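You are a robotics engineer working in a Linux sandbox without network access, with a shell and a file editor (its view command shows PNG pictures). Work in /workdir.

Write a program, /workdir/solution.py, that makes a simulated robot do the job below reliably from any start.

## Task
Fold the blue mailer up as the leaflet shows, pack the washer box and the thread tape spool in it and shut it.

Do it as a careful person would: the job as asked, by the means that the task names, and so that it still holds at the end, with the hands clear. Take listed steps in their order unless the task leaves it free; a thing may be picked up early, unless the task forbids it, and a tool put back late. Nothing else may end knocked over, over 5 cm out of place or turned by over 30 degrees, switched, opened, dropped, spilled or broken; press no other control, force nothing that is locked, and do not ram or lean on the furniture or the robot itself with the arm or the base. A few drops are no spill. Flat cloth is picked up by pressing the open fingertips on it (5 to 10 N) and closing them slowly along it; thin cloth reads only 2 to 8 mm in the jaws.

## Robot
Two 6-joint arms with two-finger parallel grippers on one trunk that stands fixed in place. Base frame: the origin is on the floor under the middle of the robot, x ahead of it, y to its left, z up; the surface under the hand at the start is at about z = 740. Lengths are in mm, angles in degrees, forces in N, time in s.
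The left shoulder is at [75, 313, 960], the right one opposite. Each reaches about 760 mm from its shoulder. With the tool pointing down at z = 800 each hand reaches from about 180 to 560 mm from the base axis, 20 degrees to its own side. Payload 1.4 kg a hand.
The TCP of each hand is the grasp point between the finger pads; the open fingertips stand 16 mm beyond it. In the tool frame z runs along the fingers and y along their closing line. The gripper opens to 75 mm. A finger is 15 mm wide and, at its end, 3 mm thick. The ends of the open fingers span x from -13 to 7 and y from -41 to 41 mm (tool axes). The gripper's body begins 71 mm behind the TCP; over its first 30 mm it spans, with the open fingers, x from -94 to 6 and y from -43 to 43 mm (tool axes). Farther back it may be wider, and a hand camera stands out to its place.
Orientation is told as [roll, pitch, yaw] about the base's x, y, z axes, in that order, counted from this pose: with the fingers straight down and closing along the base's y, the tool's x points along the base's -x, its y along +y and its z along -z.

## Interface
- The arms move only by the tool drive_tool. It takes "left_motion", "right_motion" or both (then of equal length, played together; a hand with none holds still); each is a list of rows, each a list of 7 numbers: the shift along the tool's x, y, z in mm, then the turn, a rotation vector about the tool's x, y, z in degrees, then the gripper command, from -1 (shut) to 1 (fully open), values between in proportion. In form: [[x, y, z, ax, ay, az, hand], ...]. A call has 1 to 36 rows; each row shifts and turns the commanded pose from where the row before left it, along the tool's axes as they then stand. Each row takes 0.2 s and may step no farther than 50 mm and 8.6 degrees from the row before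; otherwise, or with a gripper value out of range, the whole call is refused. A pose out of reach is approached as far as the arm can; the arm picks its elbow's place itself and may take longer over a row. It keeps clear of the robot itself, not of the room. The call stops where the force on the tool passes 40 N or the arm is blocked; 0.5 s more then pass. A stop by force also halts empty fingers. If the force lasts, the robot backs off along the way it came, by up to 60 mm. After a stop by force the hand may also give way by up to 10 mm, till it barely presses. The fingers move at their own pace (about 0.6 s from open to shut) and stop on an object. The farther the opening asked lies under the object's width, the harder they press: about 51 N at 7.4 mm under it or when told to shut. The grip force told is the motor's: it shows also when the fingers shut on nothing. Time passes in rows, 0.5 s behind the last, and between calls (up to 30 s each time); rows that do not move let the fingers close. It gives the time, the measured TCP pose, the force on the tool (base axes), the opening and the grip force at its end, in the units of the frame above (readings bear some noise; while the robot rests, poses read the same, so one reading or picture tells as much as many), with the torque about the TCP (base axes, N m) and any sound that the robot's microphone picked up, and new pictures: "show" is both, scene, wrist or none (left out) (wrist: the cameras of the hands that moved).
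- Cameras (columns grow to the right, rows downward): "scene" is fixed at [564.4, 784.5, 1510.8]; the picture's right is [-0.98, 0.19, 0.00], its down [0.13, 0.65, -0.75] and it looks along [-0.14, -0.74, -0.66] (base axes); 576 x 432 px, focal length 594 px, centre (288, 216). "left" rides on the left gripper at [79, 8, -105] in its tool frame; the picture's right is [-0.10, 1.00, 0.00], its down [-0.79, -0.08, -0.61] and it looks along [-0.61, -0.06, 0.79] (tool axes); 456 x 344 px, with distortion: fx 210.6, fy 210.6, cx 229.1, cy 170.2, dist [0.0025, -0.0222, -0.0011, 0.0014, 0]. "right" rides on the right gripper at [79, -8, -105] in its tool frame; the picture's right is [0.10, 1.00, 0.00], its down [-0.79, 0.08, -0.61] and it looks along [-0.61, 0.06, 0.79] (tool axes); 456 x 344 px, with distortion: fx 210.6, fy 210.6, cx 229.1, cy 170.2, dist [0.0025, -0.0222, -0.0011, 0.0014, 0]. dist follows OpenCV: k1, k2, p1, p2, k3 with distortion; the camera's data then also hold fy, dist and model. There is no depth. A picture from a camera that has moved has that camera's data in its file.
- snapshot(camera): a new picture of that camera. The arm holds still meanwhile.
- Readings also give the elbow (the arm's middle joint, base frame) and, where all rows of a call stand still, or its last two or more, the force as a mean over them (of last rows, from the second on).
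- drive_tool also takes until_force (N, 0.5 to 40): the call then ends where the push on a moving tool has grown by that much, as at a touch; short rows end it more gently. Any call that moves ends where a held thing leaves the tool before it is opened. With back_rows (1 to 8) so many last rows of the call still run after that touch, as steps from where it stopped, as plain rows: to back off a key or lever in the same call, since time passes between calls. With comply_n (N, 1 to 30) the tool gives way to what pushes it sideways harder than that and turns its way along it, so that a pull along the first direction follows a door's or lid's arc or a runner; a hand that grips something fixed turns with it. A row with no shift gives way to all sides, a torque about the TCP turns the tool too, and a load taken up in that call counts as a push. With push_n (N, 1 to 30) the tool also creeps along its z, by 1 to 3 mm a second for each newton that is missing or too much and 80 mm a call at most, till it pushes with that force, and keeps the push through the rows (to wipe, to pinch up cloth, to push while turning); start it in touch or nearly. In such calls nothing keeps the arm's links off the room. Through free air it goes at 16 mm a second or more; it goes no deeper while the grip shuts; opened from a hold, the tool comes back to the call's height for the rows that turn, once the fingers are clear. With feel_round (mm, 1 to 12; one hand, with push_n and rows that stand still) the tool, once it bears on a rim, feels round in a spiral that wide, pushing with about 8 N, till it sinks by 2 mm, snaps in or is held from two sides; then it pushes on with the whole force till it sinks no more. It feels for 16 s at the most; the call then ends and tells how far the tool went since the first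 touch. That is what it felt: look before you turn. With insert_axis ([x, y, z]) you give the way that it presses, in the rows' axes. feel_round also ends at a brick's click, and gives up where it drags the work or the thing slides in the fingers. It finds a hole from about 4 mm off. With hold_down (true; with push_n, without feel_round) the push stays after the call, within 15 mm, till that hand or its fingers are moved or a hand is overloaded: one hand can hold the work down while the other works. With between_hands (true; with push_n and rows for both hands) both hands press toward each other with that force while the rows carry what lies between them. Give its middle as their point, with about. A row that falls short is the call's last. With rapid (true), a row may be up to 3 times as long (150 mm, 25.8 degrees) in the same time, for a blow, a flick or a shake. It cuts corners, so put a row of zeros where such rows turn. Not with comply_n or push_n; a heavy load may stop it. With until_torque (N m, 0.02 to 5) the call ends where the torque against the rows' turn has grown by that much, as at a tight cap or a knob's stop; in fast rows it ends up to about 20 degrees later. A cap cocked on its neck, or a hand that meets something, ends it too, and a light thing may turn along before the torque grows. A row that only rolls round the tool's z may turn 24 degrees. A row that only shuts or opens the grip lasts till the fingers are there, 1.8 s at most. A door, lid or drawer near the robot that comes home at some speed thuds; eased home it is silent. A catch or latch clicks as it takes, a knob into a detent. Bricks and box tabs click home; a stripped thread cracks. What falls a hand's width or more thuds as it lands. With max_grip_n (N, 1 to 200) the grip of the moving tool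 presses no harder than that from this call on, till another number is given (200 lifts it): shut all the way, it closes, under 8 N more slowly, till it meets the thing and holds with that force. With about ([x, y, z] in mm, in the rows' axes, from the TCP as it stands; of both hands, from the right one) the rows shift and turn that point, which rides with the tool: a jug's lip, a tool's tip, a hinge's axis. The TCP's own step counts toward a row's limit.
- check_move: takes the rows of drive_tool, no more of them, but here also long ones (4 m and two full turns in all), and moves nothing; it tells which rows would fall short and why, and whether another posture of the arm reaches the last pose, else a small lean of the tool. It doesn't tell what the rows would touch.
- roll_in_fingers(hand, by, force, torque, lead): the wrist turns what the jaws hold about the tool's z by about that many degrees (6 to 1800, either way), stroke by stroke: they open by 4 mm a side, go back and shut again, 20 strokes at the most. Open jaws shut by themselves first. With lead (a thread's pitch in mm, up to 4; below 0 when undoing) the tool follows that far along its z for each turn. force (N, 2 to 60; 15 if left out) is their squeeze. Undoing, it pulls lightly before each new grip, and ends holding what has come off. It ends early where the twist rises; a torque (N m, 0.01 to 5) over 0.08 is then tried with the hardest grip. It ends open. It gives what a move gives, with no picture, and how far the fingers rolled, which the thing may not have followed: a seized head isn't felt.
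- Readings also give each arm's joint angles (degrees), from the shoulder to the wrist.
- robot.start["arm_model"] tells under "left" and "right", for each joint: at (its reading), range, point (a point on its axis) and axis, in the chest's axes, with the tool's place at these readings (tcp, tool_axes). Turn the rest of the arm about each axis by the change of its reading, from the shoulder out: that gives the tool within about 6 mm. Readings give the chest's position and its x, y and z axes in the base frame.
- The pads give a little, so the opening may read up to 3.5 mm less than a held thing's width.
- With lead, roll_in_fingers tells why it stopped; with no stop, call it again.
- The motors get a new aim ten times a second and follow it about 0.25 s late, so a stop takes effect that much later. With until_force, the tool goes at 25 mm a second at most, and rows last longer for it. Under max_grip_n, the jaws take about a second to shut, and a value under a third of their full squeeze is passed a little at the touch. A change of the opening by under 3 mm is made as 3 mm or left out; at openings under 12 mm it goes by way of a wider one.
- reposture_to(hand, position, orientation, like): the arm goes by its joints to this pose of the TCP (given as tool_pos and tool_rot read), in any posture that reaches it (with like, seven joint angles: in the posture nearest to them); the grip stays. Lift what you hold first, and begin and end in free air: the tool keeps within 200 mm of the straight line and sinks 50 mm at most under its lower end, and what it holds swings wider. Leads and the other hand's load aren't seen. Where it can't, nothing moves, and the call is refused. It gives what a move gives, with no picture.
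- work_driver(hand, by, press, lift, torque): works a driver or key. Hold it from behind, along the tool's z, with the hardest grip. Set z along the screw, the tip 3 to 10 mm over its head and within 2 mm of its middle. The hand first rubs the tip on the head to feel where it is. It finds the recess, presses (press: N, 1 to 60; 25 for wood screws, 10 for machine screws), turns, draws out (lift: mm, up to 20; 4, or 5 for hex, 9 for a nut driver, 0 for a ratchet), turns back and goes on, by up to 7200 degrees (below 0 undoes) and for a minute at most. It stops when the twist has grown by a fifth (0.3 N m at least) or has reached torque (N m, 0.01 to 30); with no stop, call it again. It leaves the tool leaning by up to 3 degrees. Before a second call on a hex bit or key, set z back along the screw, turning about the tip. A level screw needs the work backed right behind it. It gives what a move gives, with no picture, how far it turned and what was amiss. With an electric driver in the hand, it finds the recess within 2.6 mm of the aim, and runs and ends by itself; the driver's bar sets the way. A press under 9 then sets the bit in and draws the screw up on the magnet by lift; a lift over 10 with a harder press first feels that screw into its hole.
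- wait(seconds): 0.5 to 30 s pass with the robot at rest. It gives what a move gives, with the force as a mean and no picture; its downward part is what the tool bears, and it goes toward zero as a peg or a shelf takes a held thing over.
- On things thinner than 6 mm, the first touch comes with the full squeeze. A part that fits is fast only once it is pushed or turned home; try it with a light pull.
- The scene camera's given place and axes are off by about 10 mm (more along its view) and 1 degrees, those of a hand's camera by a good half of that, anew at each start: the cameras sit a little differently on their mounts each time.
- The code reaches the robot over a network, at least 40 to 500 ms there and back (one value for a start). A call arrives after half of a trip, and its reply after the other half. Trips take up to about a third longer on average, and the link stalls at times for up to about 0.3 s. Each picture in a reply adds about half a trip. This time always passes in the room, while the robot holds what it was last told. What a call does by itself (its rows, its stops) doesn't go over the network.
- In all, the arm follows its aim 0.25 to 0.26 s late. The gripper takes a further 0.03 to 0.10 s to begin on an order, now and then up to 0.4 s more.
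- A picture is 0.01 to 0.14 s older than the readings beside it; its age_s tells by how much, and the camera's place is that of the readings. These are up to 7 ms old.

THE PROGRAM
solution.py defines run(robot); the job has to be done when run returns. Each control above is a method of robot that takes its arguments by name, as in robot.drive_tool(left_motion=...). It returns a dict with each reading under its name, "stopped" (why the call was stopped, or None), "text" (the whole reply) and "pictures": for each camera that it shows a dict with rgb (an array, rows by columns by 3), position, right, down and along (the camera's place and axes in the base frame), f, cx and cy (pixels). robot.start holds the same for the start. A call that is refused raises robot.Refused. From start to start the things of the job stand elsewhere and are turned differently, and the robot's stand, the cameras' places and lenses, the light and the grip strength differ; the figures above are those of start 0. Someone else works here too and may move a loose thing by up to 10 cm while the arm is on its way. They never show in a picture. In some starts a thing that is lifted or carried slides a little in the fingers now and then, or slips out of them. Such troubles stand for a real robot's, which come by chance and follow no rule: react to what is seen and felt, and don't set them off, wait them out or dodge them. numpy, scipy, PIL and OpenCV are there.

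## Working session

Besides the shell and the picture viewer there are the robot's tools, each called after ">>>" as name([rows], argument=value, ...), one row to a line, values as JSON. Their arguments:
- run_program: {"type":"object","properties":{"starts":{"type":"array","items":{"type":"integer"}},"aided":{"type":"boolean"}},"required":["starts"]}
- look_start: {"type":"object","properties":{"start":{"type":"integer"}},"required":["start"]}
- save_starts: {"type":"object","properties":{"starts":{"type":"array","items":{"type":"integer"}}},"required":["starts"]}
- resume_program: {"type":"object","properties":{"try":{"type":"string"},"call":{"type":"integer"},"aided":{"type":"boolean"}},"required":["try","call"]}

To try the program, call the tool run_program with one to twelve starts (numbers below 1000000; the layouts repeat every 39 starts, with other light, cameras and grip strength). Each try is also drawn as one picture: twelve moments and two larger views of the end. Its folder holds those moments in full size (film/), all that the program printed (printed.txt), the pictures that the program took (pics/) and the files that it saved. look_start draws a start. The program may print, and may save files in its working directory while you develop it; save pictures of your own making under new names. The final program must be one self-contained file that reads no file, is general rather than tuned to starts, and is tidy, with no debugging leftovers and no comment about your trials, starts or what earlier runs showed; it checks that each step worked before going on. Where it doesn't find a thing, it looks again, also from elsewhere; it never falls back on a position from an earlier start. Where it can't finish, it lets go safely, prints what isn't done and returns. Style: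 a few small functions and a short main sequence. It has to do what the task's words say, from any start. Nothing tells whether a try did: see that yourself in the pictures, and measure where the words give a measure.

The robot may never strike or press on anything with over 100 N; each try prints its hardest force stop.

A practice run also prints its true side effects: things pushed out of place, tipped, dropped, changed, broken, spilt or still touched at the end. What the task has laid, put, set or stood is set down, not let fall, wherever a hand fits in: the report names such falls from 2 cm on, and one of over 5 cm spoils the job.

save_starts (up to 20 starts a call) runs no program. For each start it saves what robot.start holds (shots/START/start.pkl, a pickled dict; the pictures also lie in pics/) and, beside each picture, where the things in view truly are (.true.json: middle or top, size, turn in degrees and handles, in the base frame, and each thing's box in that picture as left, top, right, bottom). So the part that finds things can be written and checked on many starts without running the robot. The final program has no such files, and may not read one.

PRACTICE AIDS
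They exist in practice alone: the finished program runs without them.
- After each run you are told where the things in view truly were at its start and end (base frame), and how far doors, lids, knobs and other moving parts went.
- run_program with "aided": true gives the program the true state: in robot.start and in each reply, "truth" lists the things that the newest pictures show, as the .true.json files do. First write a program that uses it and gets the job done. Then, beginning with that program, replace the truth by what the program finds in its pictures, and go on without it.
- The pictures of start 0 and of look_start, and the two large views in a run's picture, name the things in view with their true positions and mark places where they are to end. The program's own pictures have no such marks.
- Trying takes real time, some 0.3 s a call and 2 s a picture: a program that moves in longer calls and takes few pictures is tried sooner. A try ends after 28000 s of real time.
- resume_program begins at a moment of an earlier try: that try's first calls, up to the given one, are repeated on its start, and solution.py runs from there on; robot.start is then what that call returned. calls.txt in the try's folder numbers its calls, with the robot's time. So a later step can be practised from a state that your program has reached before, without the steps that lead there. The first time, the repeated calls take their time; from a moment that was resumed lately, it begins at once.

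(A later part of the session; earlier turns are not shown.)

```bash
cd /workdir/src; cat core.py model.py
```

```text
"""Folds a flat mailer up, packs a washer box and a thread tape spool in it, and shuts it.

The hands' cameras find the mailer and the angles of its creases by painting a model of it over their pictures.
Card springs back, so each crease is bent well past square and kept there a while, with one hand holding the box.
STEPS, at the end, lists the job; a step that a look or the grip shows to have failed is tried again.
Lengths are in mm, angles in degrees, forces in N.
"""
import re
from contextlib import suppress
from copy import copy
from functools import cached_property
from itertools import product

import cv2
import numpy as np
from numpy.linalg import inv, norm
from scipy.spatial.transform import Rotation

TABLE = 740.0
UP = np.array([0, 0, 1.0])


# ---------------------------------------------------------------- geometry

def sin(degrees):
    return np.sin(np.radians(degrees))


def cos(degrees):
    return np.cos(np.radians(degrees))


def unit(v):
    return np.asarray(v, float) / norm(v)


def turn(axis, degrees):
    return cv2.Rodrigues(np.radians(degrees) * np.asarray(axis, float))[0]


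def rotvec(R):
    return Rotation.from_matrix(R).as_rotvec(degrees=True)


def frame(R=np.eye(3), p=(0, 0, 0)):
    T = np.eye(4)
    T[:3, :3], T[:3, 3] = R, p
    return T


def twist(v):
    """The frame shifted by v[:3] (mm) and turned by the rotation vector v[3:] (degrees)."""
    return frame(turn(v[3:], 1), v[:3])


def untwist(T):
    return np.r_[T[:3, 3], rotvec(T[:3, :3])]


def yawed(T, degrees):
    return T @ frame(turn(UP, degrees))


def hinge(point, axis, degrees):
    """The turn about an axis through this point."""
    R = turn(axis, degrees)
    return frame(R, point - R @ point)


def flat(x, y, yaw):
    """A frame that lies on the table."""
    return frame(turn(UP, yaw), [x, y, TABLE])


def place(T):
    """x, y and yaw of a frame."""
    return np.array([T[0, 3], T[1, 3], np.degrees(np.arctan2(T[1, 0], T[0, 0]))])


def apply(T, points):
    return np.asarray(points, float) @ T[:3, :3].T + T[:3, 3]


def tilted(angle):
    """The direction that leans from the vertical toward x by this angle."""
    return np.array([sin(angle), 0, cos(angle)])


def pointing(z, x):
    """The orientation with the fingers along z and the camera's side toward x."""
    z = unit(z)
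    x = unit(x - z * np.dot(x, z))
    return np.c_[x, np.cross(z, x), z]


# ---------------------------------------------------------------- arms
# A side, of the robot or of the mailer, is 1 (right) or -1 (left).

NAME = {1: "right", -1: "left"}
JOINT_RANGE = np.array([[-148, 173], [-88, 118], [2, 175], [-88, 88], [2, 178], [-118, 118]], float)
JOINT_STIFFNESS = np.radians([80, 80, 80, 10, 10, 10]) * 1000      # N mm per degree
JOINT_LAG = np.array([.2, .65, .6, .3, .3, .35])                   # degrees that friction holds a joint back
TIP = frame(p=[0, 0, 16])                                          # the fingertips' frame in the tool's


def shoulder(side):
    return np.array([60, -300 * side, 960.])


def forward(side, q):
    """The fingertip frame at the joint angles q, and its Jacobian (mm and radians per radian)."""
    chain = (([0, 0, side], q[0], [20, 0, 0]), ([0, 1, 0], q[1], [0, 0, 264]),
             ([0, 1, 0], q[2] - 90, [245, 0, 60]), ([0, 1, 0], q[3], [74, 0, 0]),
             ([0, 0, -side], q[4] - 90, [0, 0, 0]), ([side, 0, 0], q[5], [182.3, 0, -44]))
    R, p, axes, points = np.eye(3), shoulder(side), [], []
    for axis, angle, link in chain:
        axes.append(R @ axis)
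        points.append(p)
        R = R @ turn(axis, angle)
        p = p + R @ link
    return frame(R @ [[0, 0, 1], [0, 1, 0], [-1, 0, 0]], p), np.c_[np.cross(axes, p - np.array(points)), axes].T


def inverse(side, T, stretch=1):
    """The joint angles that put the fingertip frame at T, or near it if the elbow's cosine would exceed stretch."""
    w, fore = apply(T, [-44, 0, -182.3]) - shoulder(side), np.hypot(245, 60)
    heading = np.degrees(np.arctan2(w[1], w[0]))
    R = turn(UP, -heading) @ T[:3, :3]
    pitch = 90 - np.degrees(np.arctan2(R[0, 2], -R[2, 2]))
    swing = np.degrees(np.arcsin(R[1, 2]))
    R = (turn([0, 1, 0], pitch) @ turn(UP, swing)).T @ R
    r, z = np.hypot(w[0], w[1]) - 20 - 74 * cos(pitch), w[2] + 74 * sin(pitch)
    bend = np.arccos(np.clip((r * r + z * z - 264 ** 2 - fore ** 2) / (2 * 264 * fore), -1, stretch))
    lean = np.degrees(np.arctan2(r, z) - np.arctan2(fore * np.sin(bend), 264 + fore * np.cos(bend)))
    elbow = np.degrees(bend + np.arctan2(60, 245))
    return np.array([side * heading, lean, elbow, pitch - lean - elbow + 90, 90 - side * swing,
                     side * np.degrees(np.arctan2(R[2, 1], R[1, 1]))])


FINGER = np.array([[0, 2, 8, 16, 26, 36, 46, 56, 87],              # from the tip: distance, thickness, width
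                   [3, 3.4, 4.5, 5.9, 7.6, 11.6, 15.8, 20, 27], [10, 12, 18, 26, 35, 43, 52, 60, 78]]).T


def finger_parts(gap):
    """The fingers as convex sets of points in the fingertip frame."""
    sections = np.array([[[6, gap / 2, -d], [6, gap / 2 + thick, -d], [6 - wide, gap / 2 + d / 22, -d]]
                         for d, thick, wide in FINGER])
    return [sections[i:i + 2].reshape(-1, 3) * [1, s, 1] for i in range(len(FINGER) - 1) for s in (1, -1)]


BLOCKS = np.array([[[-94, -43, -117], [6, 43, -87]], [[-76, -30, -240], [-12, 30, -117]],      # palm, wrist, camera,
                   [[60, -18, -146], [100, 18, -110]], [[-20, -44, -16], [6, 44, 0]],          # open fingers
                   [[-45, -53, -46], [6, 53, -16]], [[-72, -60, -87], [6, 60, -46]]])
HAND = [np.array(list(product(*np.linspace(low, high, 3).T))) for low, high in BLOCKS[:3]]


def outside(points, low, high):
    """How far the nearest of these points lies outside a block."""
    return norm(points - np.clip(points, low, high), axis=1).min()


def trunk_gap(T):
    return outside(apply(T, np.vstack(HAND)), [-90, -430, 815], [150, 430, 895])


def joint_leeway(side, T):
    """How many degrees the arm keeps at T from its joints' ends and from a stretched elbow."""
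    q = inverse(side, T)
    return min(*(q - JOINT_RANGE[:, 0]), *(JOINT_RANGE[:, 1] - q), (q[2] - 22) / 2)


def leeway(side, T):
    return min(joint_leeway(side, T), trunk_gap(T) / 2 - 20)


def clearance(T, points):
    """How far the open hand at T keeps from these points."""
    return min(outside(apply(inv(T), points), *block) for block in BLOCKS)


def camera_frame(picture):
    return frame(np.c_[picture["right"], picture["down"], picture["along"]], picture["position"])


class Aim:
    """Where the fingertips are to be, how far open, and the force and torque (N mm) that they are to exert."""

    def __init__(self, pose, gap, load=np.zeros(6), pace=30):
        self.pose, self.gap, self.load, self.pace = pose, gap, load, pace

    def shifted(self, by, pace=35):
        return Aim(frame(p=by) @ self.pose, self.gap, pace=pace)

    def backed(self, distance, pace=35):
        return self.shifted(-distance * self.pose[:3, 2], pace)

    def opened(self, gap):
        return Aim(self.pose, gap, pace=self.pace)


def aim(F, point, wrist, camera, gap=0, other=None, force=(0, 0, 0), torque=(0, 0, 0), pace=20):
    """An aim told in the frame F, which may be mirrored, by the directions in which wrist and camera lie.
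    The point is between the fingertips or, given the direction of the other finger, at one of them."""
    A = F[:3, :3]
    R, point = pointing(-A @ wrist, A @ camera), apply(F, point)
    if other is not None:
        point = point + R[:, 1] * np.sign(R[:, 1] @ A @ other) * gap / 2
    return Aim(frame(R, point), gap, np.r_[A @ force, np.linalg.det(A) * A @ torque], pace)


class Arm:
    """Turns aims into rows, making up for the joints' misreading, friction and softness."""

    def __init__(self, side, reply):
        self.side, self.name, self.errors, self.lead, self.cast = side, NAME[side], np.zeros(15), np.zeros(6), .31
        self.read(reply)
        self.restart(min(self.opening, 75))
        self.mount = self.told_mount = inv(self.reading) @ camera_frame(reply["pictures"][self.name])

    def read(self, reply):
        R = Rotation.from_euler("xyz", reply[self.name + "_tool_rot"], degrees=True).as_matrix()
        self.reading = frame(R @ np.diag([-1, 1, -1]), reply[self.name + "_tool_pos"]) @ TIP
        self.q, self.opening = inverse(self.side, self.reading), reply[self.name + "_opening"]

    def restart(self, gap, lead=0):
        """Goes on from where the arm is, which is commanded to be so far ahead."""
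        self.command, self.wanted, self.aim = forward(self.side, self.q + lead)[0], self.q, Aim(self.pose(), gap)

    def stand(self):
        """How the whole arm truly stands off its place."""
        return frame(p=shoulder(self.side)) @ twist(self.errors[6:12]) @ frame(p=-shoulder(self.side))

    def pose(self, q=None):
        return self.stand() @ forward(self.side, (self.q if q is None else q) + self.errors[:6])[0]

    def joints(self, pose):
        q = inverse(self.side, inv(self.stand()) @ pose, cos(10)) - self.errors[:6]
        return np.clip(q, *(JOINT_RANGE + [1, -1]).T)

    def count(self, aim):
        """How many rows the way to this aim takes."""
        way = inv(self.pose(self.wanted)) @ aim.pose
        turned = max(norm(rotvec(way[:3, :3])), *abs(self.joints(aim.pose) - self.wanted)[4:])
        return int(max(norm(way[:3, 3]) / aim.pace, turned / min(7, aim.pace / 2),
                       norm(aim.load[:3] - self.aim.load[:3]) / 3)) + 1

    def rows(self, aim, count):
        """So many rows that lead the joints, the load and the gap evenly to this aim."""
        start, end = np.r_[self.wanted, self.aim.load, self.aim.gap], np.r_[self.joints(aim.pose), aim.load, aim.gap]
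        rows = []
        for q, load, gap in (np.split(v, [6, 12]) for v in np.linspace(start, end, count + 1)[1:]):
            self.lead = np.clip(self.lead + 4 * (q - self.wanted), -JOINT_LAG, JOINT_LAG)
            strain = forward(self.side, q)[1].T @ load / JOINT_STIFFNESS
            step = untwist(TIP @ inv(self.command) @ forward(self.side, q + self.lead + strain)[0] @ inv(TIP))
            step /= max(1, norm(step[:3]) / 49, norm(step[3:]) / 8.5)
            self.command, self.wanted = self.command @ inv(TIP) @ twist(step) @ TIP, q
            rows.append(np.r_[step, np.clip(gap / 37.5 - 1, -1, 1)].tolist())
        self.aim = aim
        return rows


# ---------------------------------------------------------------- the mailer
# Its frame lies under the middle of the floor panel, with x to the right and y toward the lid.
# A wall is 1 (back) or -1 (front).

THICK, HALF_WIDTH, HALF_DEPTH, HEIGHT, LID_DEPTH = 3.0, 88.2, 53.9, 58.0, 104.7
WALL = {1: "back", -1: "front"}


def mirrored(points):
    return [(-x, y) for x, y in points[::-1]]


def build_panels():
    """name -> (parent, point on the crease, crease axis, outline), in the flat blank's frame.
    The floor's own angle tells how far it is swung up from the table about the back crease."""
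    panels = {"floor": (None, (0, 53.9), (-1, 0), [(88.2, -53.9), (88.2, 53.9), (-88.2, 53.9), (-88.2, -53.9)])}
    across = {
        "front": ("floor", -53.9, [(0.1, -100.9), (5.5, -102.4), (9.5, -106.4), (11, -111.9), (85, -111.9),
                                   (85, -53.9)]),
        "back": ("floor", 53.9, [(85, 53.9), (85, 111.9)]),
        "lid": ("back", 111.9, [(77, 111.9), (77, 216.6)]),
        "flap": ("lid", 216.6, [(73, 216.6), (73, 244), (71, 254), (65.4, 262.4), (57, 268), (47, 270)]),
    }
    ear = [(85, 57.5), (131, 57.5), (134.6, 61), (134.6, 94), (110, 108), (85, 110)]
    sides = {
        "outer": ("floor", 88.2, [(88.2, -54.5), (146.2, -54.5), (146.2, 54.5), (88.2, 54.5)]),
        "top": ("outer", 146.2, [(146.2, -51), (153.2, -51), (153.2, 51), (146.2, 51)]),
        "inner": ("top", 153.2, [(153.2, -51), (208, -48), (208, 48), (153.2, 51)]),
        "front ear": ("front", 85, [(x, -y) for x, y in ear[::-1]]),
        "back ear": ("back", 85, ear),
        "wing": ("lid", 77, [(77, 114), (87, 117), (97, 123), (108, 133), (118, 146), (126, 160), (126, 193),
                             (77, 210)]),
    }
    for name, (parent, y, half) in across.items():
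        panels[name] = parent, (0, y), (np.sign(y), 0), half + mirrored(half)
    for side, (name, (parent, x, outline)) in product(NAME, sides.items()):
        panels[named(side, name)] = (named(side, parent) if parent in sides else parent, (side * x, 0),
                                     (0, -side), outline if side > 0 else mirrored(outline))
    return panels


def named(side, part):
    return f"{NAME[side]} {part}"


def panel_at(points):
    """Which panel, counted from 1, lies at these points of the flat blank."""
    i = np.clip(np.nan_to_num(points[..., :2]) * 2 + 600, 0, 1199).round().astype(int)
    return LAYOUT[i[..., 1], i[..., 0]]


def build_rims():
    """The panels' outlines in short pieces: each piece's panel, its two ends and its outward normal."""
    layout, pieces = np.zeros((1200, 1200), np.uint8), []
    for index, (*_, outline) in enumerate(PANELS.values()):
        corners = np.c_[outline, np.zeros(len(outline))]
        cv2.fillPoly(layout, [np.int32(corners[:, :2] * 2 + 600.5)], index + 1)
        for a, b in zip(corners, np.roll(corners, -1, 0)):
            line = np.linspace(a, b, int(norm(b - a) / 9) + 2)
            pieces += [(index, p, q, np.cross(unit(b - a), UP)) for p, q in zip(line, line[1:])]
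    return layout, *map(np.array, zip(*pieces))


PANELS = build_panels()
LAYOUT, RIM_PANEL, RIM_START, RIM_END, RIM_NORMAL = build_rims()
RIM_CORNERS = np.stack([RIM_START, RIM_END, RIM_END + THICK * UP, RIM_START + THICK * UP], 1)
RIM_IS_CUT = panel_at((RIM_START + RIM_END) / 2 + RIM_NORMAL) == 0


def panel_frames(angles):
    """Where each panel's flat coordinates lie in the mailer's frame, at these crease angles."""
    frames = {None: np.eye(4)}
    for name, (parent, point, axis, _) in PANELS.items():
        frames[name] = frames[parent] @ hinge([*point, THICK / 2], [*axis, 0], angles.get(name, 0))
    return np.array([frames[name] for name in PANELS])
```

```bash
cd /workdir/src; cat vision.py cell.py
```

```text
# ---------------------------------------------------------------- vision

def shrunk(image, factor):
    return cv2.resize(image, None, fx=1 / factor, fy=1 / factor, interpolation=cv2.INTER_AREA)


def grown(mask, by):
    disc = cv2.getStructuringElement(cv2.MORPH_ELLIPSE, (2 * by + 1, 2 * by + 1))
    return cv2.dilate(np.uint8(mask), disc) > 0


def regrown(mask, *amounts):
    """The mask grown, or shrunk where an amount is below zero, by each amount in turn."""
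    for by in amounts:
        mask = grown(mask, by) if by > 0 else ~grown(~mask, -by)
    return mask


class View:
    """A hand's picture, rid of distortion."""

    def __init__(self, arm, other, picture):
        self.arm, self.gap, self.other = arm, arm.opening, copy(other)
        self.q = inverse(arm.side, camera_frame(picture) @ inv(arm.told_mount))
        self.K = np.array([[picture["f"], 0, picture["cx"]], [0, picture["fy"], picture["cy"]], [0, 0, 1]])
        self.rgb = cv2.undistort(picture["rgb"], self.K, np.array(picture["dist"]))

    @cached_property
    def known(self):
        """The pixels that neither a hand nor the dark robot covers."""
        to_camera = inv(self.pose()) @ self.other.pose()
        hands = [apply(inv(self.arm.mount), part) for part in finger_parts(self.gap) + HAND[:1]]
        hands += [apply(to_camera, part) for part in finger_parts(self.other.opening) + HAND]
        dark = (self.rgb.max(2) < 60) & (self.tint(2, 0) < self.arm.cast - .25)
        hidden = (self.paint(hands) > 0) | (cv2.blur(np.float32(dark), (5, 5)) > .7) | ~self.rgb.any(2)
        return np.float32(~grown(hidden, 4))

    @cached_property
    def blue(self):
        return self.matte(self.tint(2, 0) > self.arm.cast - .18)

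    def tint(self, a, b):
        """By what share one colour channel outweighs another."""
        rgb = cv2.GaussianBlur(np.float32(self.rgb), (0, 0), .6)
        return (rgb[..., a] - rgb[..., b]) / (rgb[..., a] + rgb[..., b] + 6)

    def matte(self, mask):
        """The mask with soft edges, where the colour is a mixture of the colours on either side."""
        def around(core):
            core = np.float32(core)[..., None]
            return cv2.GaussianBlur(rgb * core, (0, 0), 1.5) / (cv2.GaussianBlur(core, (0, 0), 1.5)[..., None] + 1e-9)
        rgb = np.float32(self.rgb)
        inner, outer = around(mask), around(~grown(mask, 1) | ~mask & regrown(mask, 1, -2))
        share = ((rgb - outer) * (inner - outer)).sum(2) / (((inner - outer) ** 2).sum(2) + 1)
        return np.float32(np.where(grown(mask, 2) & grown(~mask, 1), np.clip(share, 0, 1), mask))

    def pose(self):
        return self.arm.pose(self.q) @ frame(turn(self.arm.errors[12:], 1)) @ self.arm.mount

    def pixels(self, points, zoom=1):
        """Where points in the camera's frame show."""
        rays = points[..., :2] / np.maximum(points[..., 2:], 8)
        return (rays * self.K.diagonal()[:2] + self.K[:2, 2] + .5) * zoom - .5

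    def canvas(self, zoom):
        return np.zeros(np.int32(np.array(self.rgb.shape[:2]) * zoom), np.uint8)

    def paint(self, solids, zoom=1):
        """The silhouette of convex sets of points in the camera's frame."""
        image = self.canvas(zoom)
        for solid in solids:
            if solid[:, 2].max() > 8:
                cv2.fillPoly(image, [cv2.convexHull(np.int32(self.pixels(solid, zoom) * 16))], 255, shift=4)
        return image

    def paint_mailer(self, frames, zoom=1):
        """Where panels, placed in the camera's frame, would show blue: on their faces, but not on cut edges."""
        own = frames[RIM_PANEL]
        corners = RIM_CORNERS @ own[:, :3, :3].transpose(0, 2, 1) + own[:, None, :3, 3]
        pixels, image = np.int32(self.pixels(corners, zoom) * 16), self.canvas(zoom)
        middles, back = corners.mean(1), inv(frames)
        for index, height in enumerate(back[:, 2, 3]):
            cv2.fillPoly(image, [pixels[RIM_PANEL == index, 3 if height > THICK / 2 else 0]], 255, shift=4)
        cuts = np.flatnonzero(RIM_IS_CUT & (np.einsum("nij,nj,ni->n", own[:, :3, :3], RIM_NORMAL, middles) < 0))
        rays, eye = middles[cuts] @ back[:, :3, :3].transpose(0, 2, 1), back[:, None, :3, 3]
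        reach, panels = (THICK / 2 - eye[..., 2]) / (rays[..., 2] + 1e-9), np.arange(len(frames))[:, None]
        hides = (reach > 0) & (reach < .99) & (panel_at(eye + reach[..., None] * rays) == panels + 1)
        cv2.fillPoly(image, pixels[cuts[~(hides & (panels != RIM_PANEL[cuts])).any(0)]], 0, shift=4)
        return image

    def point_at(self, pixel, height):
        """The point at this height over the table that shows at this pixel."""
        camera = self.pose()
        ray = camera[:3, :3] @ inv(self.K) @ [*pixel, 1]
        return camera[:3, 3] + ray * (TABLE + height - camera[2, 3]) / min(ray[2], -.01)

    def from_above(self, image, height=0):
        """An image of this view as it maps onto the table's grid."""
        points = apply(inv(self.pose()), GRID + height * UP)
        mapped = cv2.remap(np.float32(image), np.float32(self.pixels(points)), None, cv2.INTER_LINEAR)
        return mapped * (points[..., 2] > 8)


def align(scenes, spread, step, blurs):
    """The parameters, expected within spread of zero, with which painted images match seen ones best, and the
    information that the images give on them. A scene is a seen image, where it is known, a function that paints
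    it and the parameters that this takes. A step moves the painted edges by about a pixel."""
    v, prior = np.zeros(len(spread)), np.diag(np.power(spread, -2.))
    for blur in blurs:
        information, pull = np.zeros_like(prior), -prior @ v
        for seen, known, paint, used in scenes:
            def painted(change=0):
                return shrunk(paint((v + change)[used], 4 / blur), 4) * weight / 255

            def soft(image):
                return cv2.GaussianBlur(image, (0, 0), 1).ravel()
            weight = shrunk(known, blur)
            miss = soft(shrunk(seen * known, blur) - painted())
            J = np.array([soft(painted(h) - painted(-h)) / h.sum() / 2 for h in np.diag(step)[used] * blur / 2])
            weighted = J * .5 * min(blur, 3) ** 3 / (1 + (miss / .35) ** 2) ** 2
            information[np.ix_(used, used)] += weighted @ J.T
            pull[used] += weighted @ miss
        v = v + np.linalg.solve(information + prior, pull)
    return v, information


def find_mount(views):
    """Where the camera truly sits on the hand, from the open fingers, which are dark in all these views."""
    view, light = views[0], np.float32(np.max([v.rgb.max(2) for v in views], 0))
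    parts, mount = finger_parts(view.gap)[:-2], view.arm.mount
    around, within = (f(cv2.blur(light, (2, 2)), np.ones((7, 7))) for f in (cv2.dilate, cv2.erode))
    dark = np.where(around - within > 60, np.clip((around - light) / (around - within + 1), 0, 1), light < 110)
    known = grown(view.paint([apply(inv(mount), part) for part in parts[:-4]]), 22)
    known[int(len(known) * .62):] = False

    def paint(v, zoom):
        return view.paint([apply(inv(mount @ twist(v)), part) for part in parts], zoom)
    v, _ = align([(np.float32(dark), np.float32(known), paint, range(6))], [5, 5, 5, .5, .5, .5],
                 [.7, .7, 1.5, .3, .3, .8], (8, 8, 8, 4, 4, 2, 2, 1, 1, 1))
    return mount @ twist(v)


def search_mailer(views, pose, likely, creases):
    """The mailer's rough pose, the rough angles of these creases and their mismatch, by ever smaller trials.
    It takes a clearly better match to bring a crease far from its likely angle."""
    scenes, angles = [(view, inv(view.pose()), shrunk(view.blue, 2), shrunk(view.known, 2)) for view in views], likely

    def mismatch(pose, angles):
        frames, doubt = pose @ panel_frames(angles), sum(min(abs(angles[c] - likely[c]) / 130, .3) for c in creases)
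        return (1 + doubt) * np.mean([(known * (seen - view.paint_mailer(to_camera @ frames, .5) / 255) ** 2).sum()
                                      for view, to_camera, seen, known in scenes])
    moves = np.vstack([np.zeros(3), np.eye(3), -np.eye(3)])
    for step in [40] * 5 + [20] * 5 + [10] * 4 + [5] * 3:
        poses = [pose @ twist(step * np.array([x, y, 0, 0, 0, yaw / 3])) for x, y, yaw in moves]
        pose = min(poses, key=lambda each: mismatch(each, angles) + step * (each is not poses[0]))
    for step, crease in product((40, 20, 10), creases):
        tries = [{**angles, crease: np.clip(angles[crease] + d * step, 0, 135)} for d in (0, -2, -1, 1, 2)]
        angles = min(tries, key=lambda each: mismatch(pose, each))
    return pose, angles, mismatch(pose, angles)


def agreement(view, painted, seen):
    """The share of the painted and the nearby seen pixels that coincide."""
    painted = painted > 127
    both, either = seen * painted, np.maximum(seen, painted) * grown(painted, 10)
    return (view.known * both).sum() / ((view.known * either).sum() + 20)


def fit_mailer(views, pose, angles, doubts):
    """The mailer's pose on the table and its crease angles, of which those in doubts may be off by so much."""
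    n = 3 + len(doubts)

    def state(v):
        return pose @ twist([*v[:2], 0, 0, 0, v[2]]), {**angles, **{c: angles[c] + d for c, d in zip(doubts, v[3:])}}

    def scene(index, view):
        def paint(v, zoom):
            placed, bent = state(v)
            return view.paint_mailer(twist(v[n:]) @ to_camera @ placed @ panel_frames(bent), zoom)
        to_camera = inv(view.pose())
        return view.blue, view.known, paint, np.r_[:n, n + 6 * index:n + 6 * index + 6]
    v, _ = align([scene(*each) for each in enumerate(views)],
                 [30, 30, 12, *doubts.values()] + [1, 1, 1, .25, .25, .25] * len(views),
                 [1.5, 1.5, .7] + [2] * len(doubts) + [1.5, 1.5, 3, .3, .3, .7] * len(views), (8, 8, 8, 4, 4, 2, 2, 1))
    return state(v)


def sight(view, pose):
    """The view, the flat blank's frame as the camera sees it, and the weight of that."""
    seen, frames = inv(view.pose()) @ pose, panel_frames({})
    scene = view.blue, view.known, lambda v, zoom: view.paint_mailer(seen @ twist(v) @ frames, zoom), range(6)
    v, information = align([scene], [20, 20, 10, 2.5, 2.5, 4], [1.2, 1.2, 1.5, .6, .6, .5],
                           (8, 8, 8, 8, 4, 4, 2, 2, 1, 1))
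    doubt = 1.5 * inv(information + 1e-4 * np.eye(6)) + np.diag([1, 1, 1, .2, .2, .2]) ** 2
    return view, seen @ twist(v), np.linalg.cholesky(inv(doubt)).T


ERROR_SPREAD = np.array([.4, 1, 1, 2, .8, 2.5, 3, 3, 3, .3, .7, .2, .3, .3, .3])      # joints, stand, camera's turn


def calibrate(arms, groups, poses):
    """Sets the arms' errors so that the sights of each group agree on where the blank lay, and gives these poses."""
    def misses(v):
        arms[1].errors, arms[-1].errors = v[:15], v[15:30]
        return np.ravel([weight @ untwist(inv(view.pose() @ seen) @ flat(*lay))
                         for group, lay in zip(groups, v[30:].reshape(-1, 3)) for view, seen, weight in group])
    v = np.concatenate([arms[1].errors, arms[-1].errors, *map(place, poses)])
    prior, miss = np.diag([*ERROR_SPREAD ** -2] * 2 + [1e-6] * (len(v) - 30)), misses(v)
    J = np.array([misses(v + h) - miss for h in np.eye(len(v)) / 10]) * 10
    for usual in (3000, 300, 100, 30, 20, 20, 20):
        weighted = J / np.repeat(1 + ((miss.reshape(-1, 6) ** 2).sum(1) / usual) ** 2, 6)
        v = v - np.linalg.solve(weighted @ J.T + prior, weighted @ miss + prior @ v)
        miss = misses(v)
    return [flat(*lay) for lay in v[30:].reshape(-1, 3)]


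# ---------------------------------------------------------------- the table, as a grid of cells

CELL = 4
GRID = np.dstack([*np.mgrid[60:860:CELL, -640:760:CELL], np.full((200, 350), TABLE)])


def mosaic(views, images, height=0):
    """The mean of these views' images on the table's grid, and where any of them knows the table."""
    weights = [v.from_above(v.known, height) / norm(GRID - v.pose()[:3, 3], axis=2) ** 4 for v in views]
    total = sum(weights)
    return sum(w * v.from_above(i, height) for w, v, i in zip(weights, views, images)) / (total + 1e-20), total > 0


def footprint(pose):
    """The cells that the flat blank covers at this pose."""
    return panel_at(apply(inv(pose), GRID)) > 0


def find_blank(views):
    """The rough pose of the flat blank, by its outline in the views' blue, or None."""
    blue, known = mosaic(views, [v.blue for v in views])
    around = np.dstack([*np.mgrid[-280:281:CELL, -280:281:CELL], np.zeros((141, 141))])
    best = (0, None)
    for yaw in range(-180, 180, 4):
        shape = np.float32(panel_at(around @ turn(UP, yaw)) > 0)
        score = cv2.filter2D(np.float32((2 * blue - 1) * known), -1, shape / shape.sum(), borderType=0)
        best = max(best, (score.max(), flat(*GRID.reshape(-1, 3)[score.argmax(), :2], yaw)), key=lambda b: b[0])
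    return best[1] if best[0] > .35 else None


def wood(view, ring):
    """How much each pixel looks like the table's top in this ring of cells, which is yellower than the floor."""
    _, green, blue = cv2.split(cv2.blur(np.float32(view.rgb), (3, 3)))
    yellow, tint = green - blue, view.tint(1, 2)
    seen = ring & (view.from_above(view.known) > .9) & (view.from_above(yellow) > 15)
    if seen.sum() < 400:
        return None
    level, hue = (np.percentile(view.from_above(image)[seen], 65) for image in (yellow, tint))
    return np.clip(yellow / level * 2.5 - 1.1, 0, 1) * (tint < hue + .08)


class Table:
    """The table's near edge, and how far each cell lies from any edge or large thing."""

    def __init__(self, views, blank):
        under = grown(footprint(blank), 3)
        tops = {view: top for view in views if (top := wood(view, grown(under, 25) & ~under)) is not None}
        bare, yellow = mosaic(tops, tops.values())[0] > .4, mosaic(views, [view.tint(1, 2) for view in views])[0]
        cloth = regrown(yellow > np.median(yellow[bare]) + .06, 4, -13, 11)
        free = regrown(under | bare, -2, 13, -11) & ~cloth
        self.room = CELL * cv2.distanceTransform(np.uint8(free), cv2.DIST_L2, 5)
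        for _ in range(2):
            top, known = mosaic(tops, tops.values())
            used = known & ~under & (norm(GRID - blank[:3, 3], axis=2) < 520)
            self.inward, self.edge = max(self.edges(GRID[used], top[used]), key=lambda edge: edge[0])[1:]
            tops = {view: top for view, top in tops.items() if self.depth(view.pose()[:3, 3]) > 0} or tops

    @staticmethod
    def edges(points, top):
        """For each direction, the sharpest step from no table to table along it."""
        for heading in range(-80, 81):
            inward = np.array([cos(heading), sin(heading), 0])
            bins = np.int32(np.clip(points @ inward / CELL, 0, 150))
            sums, counts = (np.convolve(np.bincount(bins, w, 151), np.ones(5), "valid") for w in (top, None))
            steps = (sums[5:] / (counts[5:] + 60) + (counts[:-5] - sums[:-5]) / (counts[:-5] + 60))[10:120]
            yield steps.max(), inward, (steps.argmax() + 15) * CELL

    def depth(self, points):
        """How far points lie within the near edge."""
        return np.asarray(points) @ self.inward - self.edge

    def room_at(self, points):
        cells = np.round((np.asarray(points)[..., :2] - GRID[0, 0, :2]) / CELL)
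        return self.room[tuple(np.int32(np.clip(cells, 0, np.array(self.room.shape) - 1)).T)]


# ---------------------------------------------------------------- the goods

class Good:
    """A thing to pack: its outline and height, the width at which it is gripped, by how much at least
    its hue differs from the mailer's, and which pixels of a view have its colour."""

    def __init__(self, name, outline, height, width, hue, shows):
        self.name, self.height, self.width, self.hue, self.shows = name, height, width, hue, shows
        self.solid, self.round = np.array([(x, y, z) for x, y in outline for z in (0, height)]), len(outline) > 4


GOODS = (Good("thread tape spool", [(26 * cos(a), 26 * sin(a)) for a in range(0, 360, 15)], 16, 52, .05,
              lambda view: (view.blue > .5) & (view.tint(2, 1) > .08)),
         Good("washer box", list(product((-32.5, 32.5), (-22.5, 22.5))), 18, 45, -.15,
              lambda view: (view.tint(1, 0) > .08) & (view.tint(1, 2) > 0)))


def fit_good(view, good, point, unknown):
    """How well the good's outline fits what stands out from the wood near this point, and its pose then."""
    def paint(pose, zoom=1):
        return view.paint([apply(inv(view.pose()) @ pose, good.solid)], zoom)
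    poses = [flat(*point[:2], yaw) for yaw in range(0, 180, 180 if good.round else 15)]
    near, warmth = grown(paint(poses[0]), 25) & ~unknown, view.tint(0, 2)
    seen = view.matte((warmth < np.percentile(warmth[near], 75) - .11) & ~unknown)
    pose = max(poses, key=lambda each: agreement(view, paint(each), seen))
    scene = seen, view.known * ~unknown, lambda v, zoom: paint(pose @ twist([*v[:3], 0, 0, v[3]]), zoom), range(4)
    v, _ = align([scene], [15, 15, 2, .1 if good.round else 15], [1.5, 1.5, 1.5, 3], (4, 4, 4, 2, 2, 2, 1, 1))
    pose = pose @ twist([*v[:3], 0, 0, v[3]])
    return agreement(view, paint(pose), seen), pose


def find_good(views, good, table, frames):
    """The good's pose on the table, beside the mailer whose panels lie at these frames, or None."""
    blobs = []
    for view in views:
        mailer = grown(view.paint_mailer(inv(view.pose()) @ frames), 5)
        coloured = grown(good.shows(view) * view.known * ~mailer, 2)
        _, _, stats, middles = cv2.connectedComponentsWithStats(np.uint8(coloured))
        for area, middle in zip(stats[1:, 4], middles[1:]):
            point = view.point_at(middle, good.height - 4)
            if 500 < area * (norm(point - view.pose()[:3, 3]) / view.K[0, 0]) ** 2 < 9000 and table.room_at(point) > 8:
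                blobs.append((area, view, point, mailer))
    for _, view, point, mailer in sorted(blobs, key=lambda blob: -blob[0])[:8]:
        fit, pose = fit_good(view, good, point, mailer)
        if fit > .72:
            return flat(*place(pose))
    return None


def find_inside(views, good, box):
    """Where in the open box the good lies, in the box's frame, or None."""
    points, shares = apply(inv(box), GRID), []
    for view in views:
        hue = view.tint(2, 1)
        odd = (hue - np.median(hue[view.blue * view.known > .9])) / good.hue > 1
        within = view.from_above(odd, good.height + THICK) * (abs(points[..., :2]) < [70, 46]).all(2)
        shares.append(cv2.blur(within, (11, 11)))
    share = np.max(shares, 0)
    return points.reshape(-1, 3)[share.argmax()] if share.max() > .5 else None


# ---------------------------------------------------------------- the robot at work

class Trouble(Exception):
    """A step has gone wrong."""


def check(condition, otherwise):
    if not condition:
        raise Trouble(otherwise)


def sided(box, side):
    """The mailer's frame, mirrored so that x points to this side."""
    return box @ np.diag([side, 1, 1, 1])


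def home(box, side):
    """Where a hand waits beside the mailer, and sees all of it."""
    return aim(sided(box, side), [190, -50, 150], [.62, -.2, .75], [0, -1, 0], 75, pace=40)


class Cell:
    """The robot, and what it knows of the table and the things on it."""

    def __init__(self, robot):
        self.robot, self.arms = robot, {side: Arm(side, robot.start) for side in NAME}
        self.angles, self.goods, self.sights, self.lays = dict.fromkeys(PANELS, 0), {}, [], []
        self.clicked, self.tries, self.free_half = False, 0, 1
        self.box = self.table = self.bench = self.edge_pose = self.turning = self.holder = self.grip = self.held = None

    def listen(self, reply):
        self.clicked |= "click" in str(reply.get("heard"))
        return reply

    def take_in(self, reply):
        self.listen(reply)
        for arm in self.arms.values():
            arm.read(reply)
        if self.holder:
            self.box = flat(*place(self.arms[self.holder].pose() @ self.grip))

    def play(self, legs, options):
        """Drives the arms along legs, each an aim for either or both. Gives those left over if a call ends early."""
        rows, owners, held = {side: [] for side in legs[0]}, [], {side: arm.aim for side, arm in self.arms.items()}
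        for index, leg in enumerate(legs):
            owners += [index] * max(self.arms[side].count(each) for side, each in leg.items())
            for side, each in leg.items():
                rows[side] += self.arms[side].rows(each, owners.count(index))
        for first in range(0, len(owners), 36):
            motions = {NAME[side] + "_motion": each[first:first + 36] for side, each in rows.items()}
            reply = self.robot.drive_tool(**motions, **options)
            self.take_in(reply)
            stop, row = reply["stopped"], re.search(r"(?:stopped in|the arm can:) row (\d+)", reply["text"])
            if stop or row:
                legs = legs[owners[first + (int(row[1]) - 1 if row else 0)]:]
                legs = [{**held, **leg} for leg in legs] if stop else legs
                for side, each in legs[0].items():
                    self.arms[side].restart(each.gap)
                check(not stop or "left the tool" in stop, stop)
                near = all(norm(self.arms[side].pose() - each.pose) < 15 for side, each in legs[0].items())
                return legs[1:] if near and not stop else legs
        return []

    def move(self, ways, **options):
        """Takes the hands through their lists of aims, in step with each other."""
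        count = max(map(len, ways.values()))
        legs = [{side: way[min(i, len(way) - 1)] for side, way in ways.items()} for i in range(count)]
        for _ in range(7):
            legs, options = self.play(legs, options), {}
            if not legs:
                return
        raise Trouble("a hand can't get to its place")

    def go(self, side, *aims, **options):
        self.move({side: aims}, **options)

    def rest(self, ways):
        """Takes the hands along these ways to their waiting places."""
        self.move({side: [*way, home(self.bench, side)] for side, way in ways.items()})
        for side in ways:
            self.arms[side].restart(75, self.arms[side].lead)

    def wait(self, seconds):
        self.take_in(self.robot.wait(seconds=seconds))

    def hold(self, side):
        """From now on the mailer goes with this hand, or with none."""
        self.holder = side
        if side:
            self.grip, self.held = inv(self.arms[side].pose()) @ self.box, self.arms[side].aim

    def work(self, *aims):
        """Moves the free hand while the holding one bears up against its push."""
        def braced(each):
            point, level = each.pose[:3, 3], each.load[:3] * [1, 1, 0]
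            _, back, up = apply(inv(self.box), point)
            lever = self.box[:3, 1] * (back - HALF_DEPTH) * (up > 80)
            torque = np.cross(point - self.held.pose[:3, 3], level) + np.cross(lever, each.load[:3] - level)
            return Aim(self.held.pose, self.held.gap, self.held.load - np.r_[level, torque], each.pace)
        self.move({-self.holder: aims, self.holder: [braced(each) for each in aims]})

    def view(self, side):
        reply = self.listen(self.robot.snapshot(camera=NAME[side]))
        return View(self.arms[side], self.arms[-side], reply["pictures"][NAME[side]])

    def tour(self, F, stations):
        """Both hands' views from these stations, each a point and the directions of wrist and camera."""
        views = []
        for station in stations:
            self.move({side: [aim(F @ np.diag([side, 1, 1, 1]), *station, 75, pace=45)] for side in NAME})
            views += [self.view(side) for side in NAME]
        return views

    def see_blank(self, views):
        """Finds the flat blank in these views, and learns the arms' errors from all that has been seen of it."""
        pose = search_mailer(views, self.box, {}, ())[0]
        self.sights.append([sight(view, pose) for view in views])
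        self.lays = calibrate(self.arms, self.sights, self.lays + [pose])
        self.box, self.table = self.lays[-1], Table([view for view, *_ in self.sights[0]], self.lays[0])

    def look(self, *guesses):
        """Finds the mailer and its angles with the free hands' cameras, given likely angles of the worked creases."""
        views, worked = [self.view(side) for side in NAME if side != self.holder], guesses[0] if guesses else {}
        found = [search_mailer(views, self.box, {**self.angles, **guess}, worked) for guess in guesses or [{}]]
        pose, angles, _ = min(found, key=lambda each: each[2])
        doubts = {crease: 3 for crease in PANELS if crease != "floor"} | dict.fromkeys(worked, 15)
        self.box, self.angles = fit_mailer(views, pose, angles, doubts)
        self.hold(self.holder)
        return views
```

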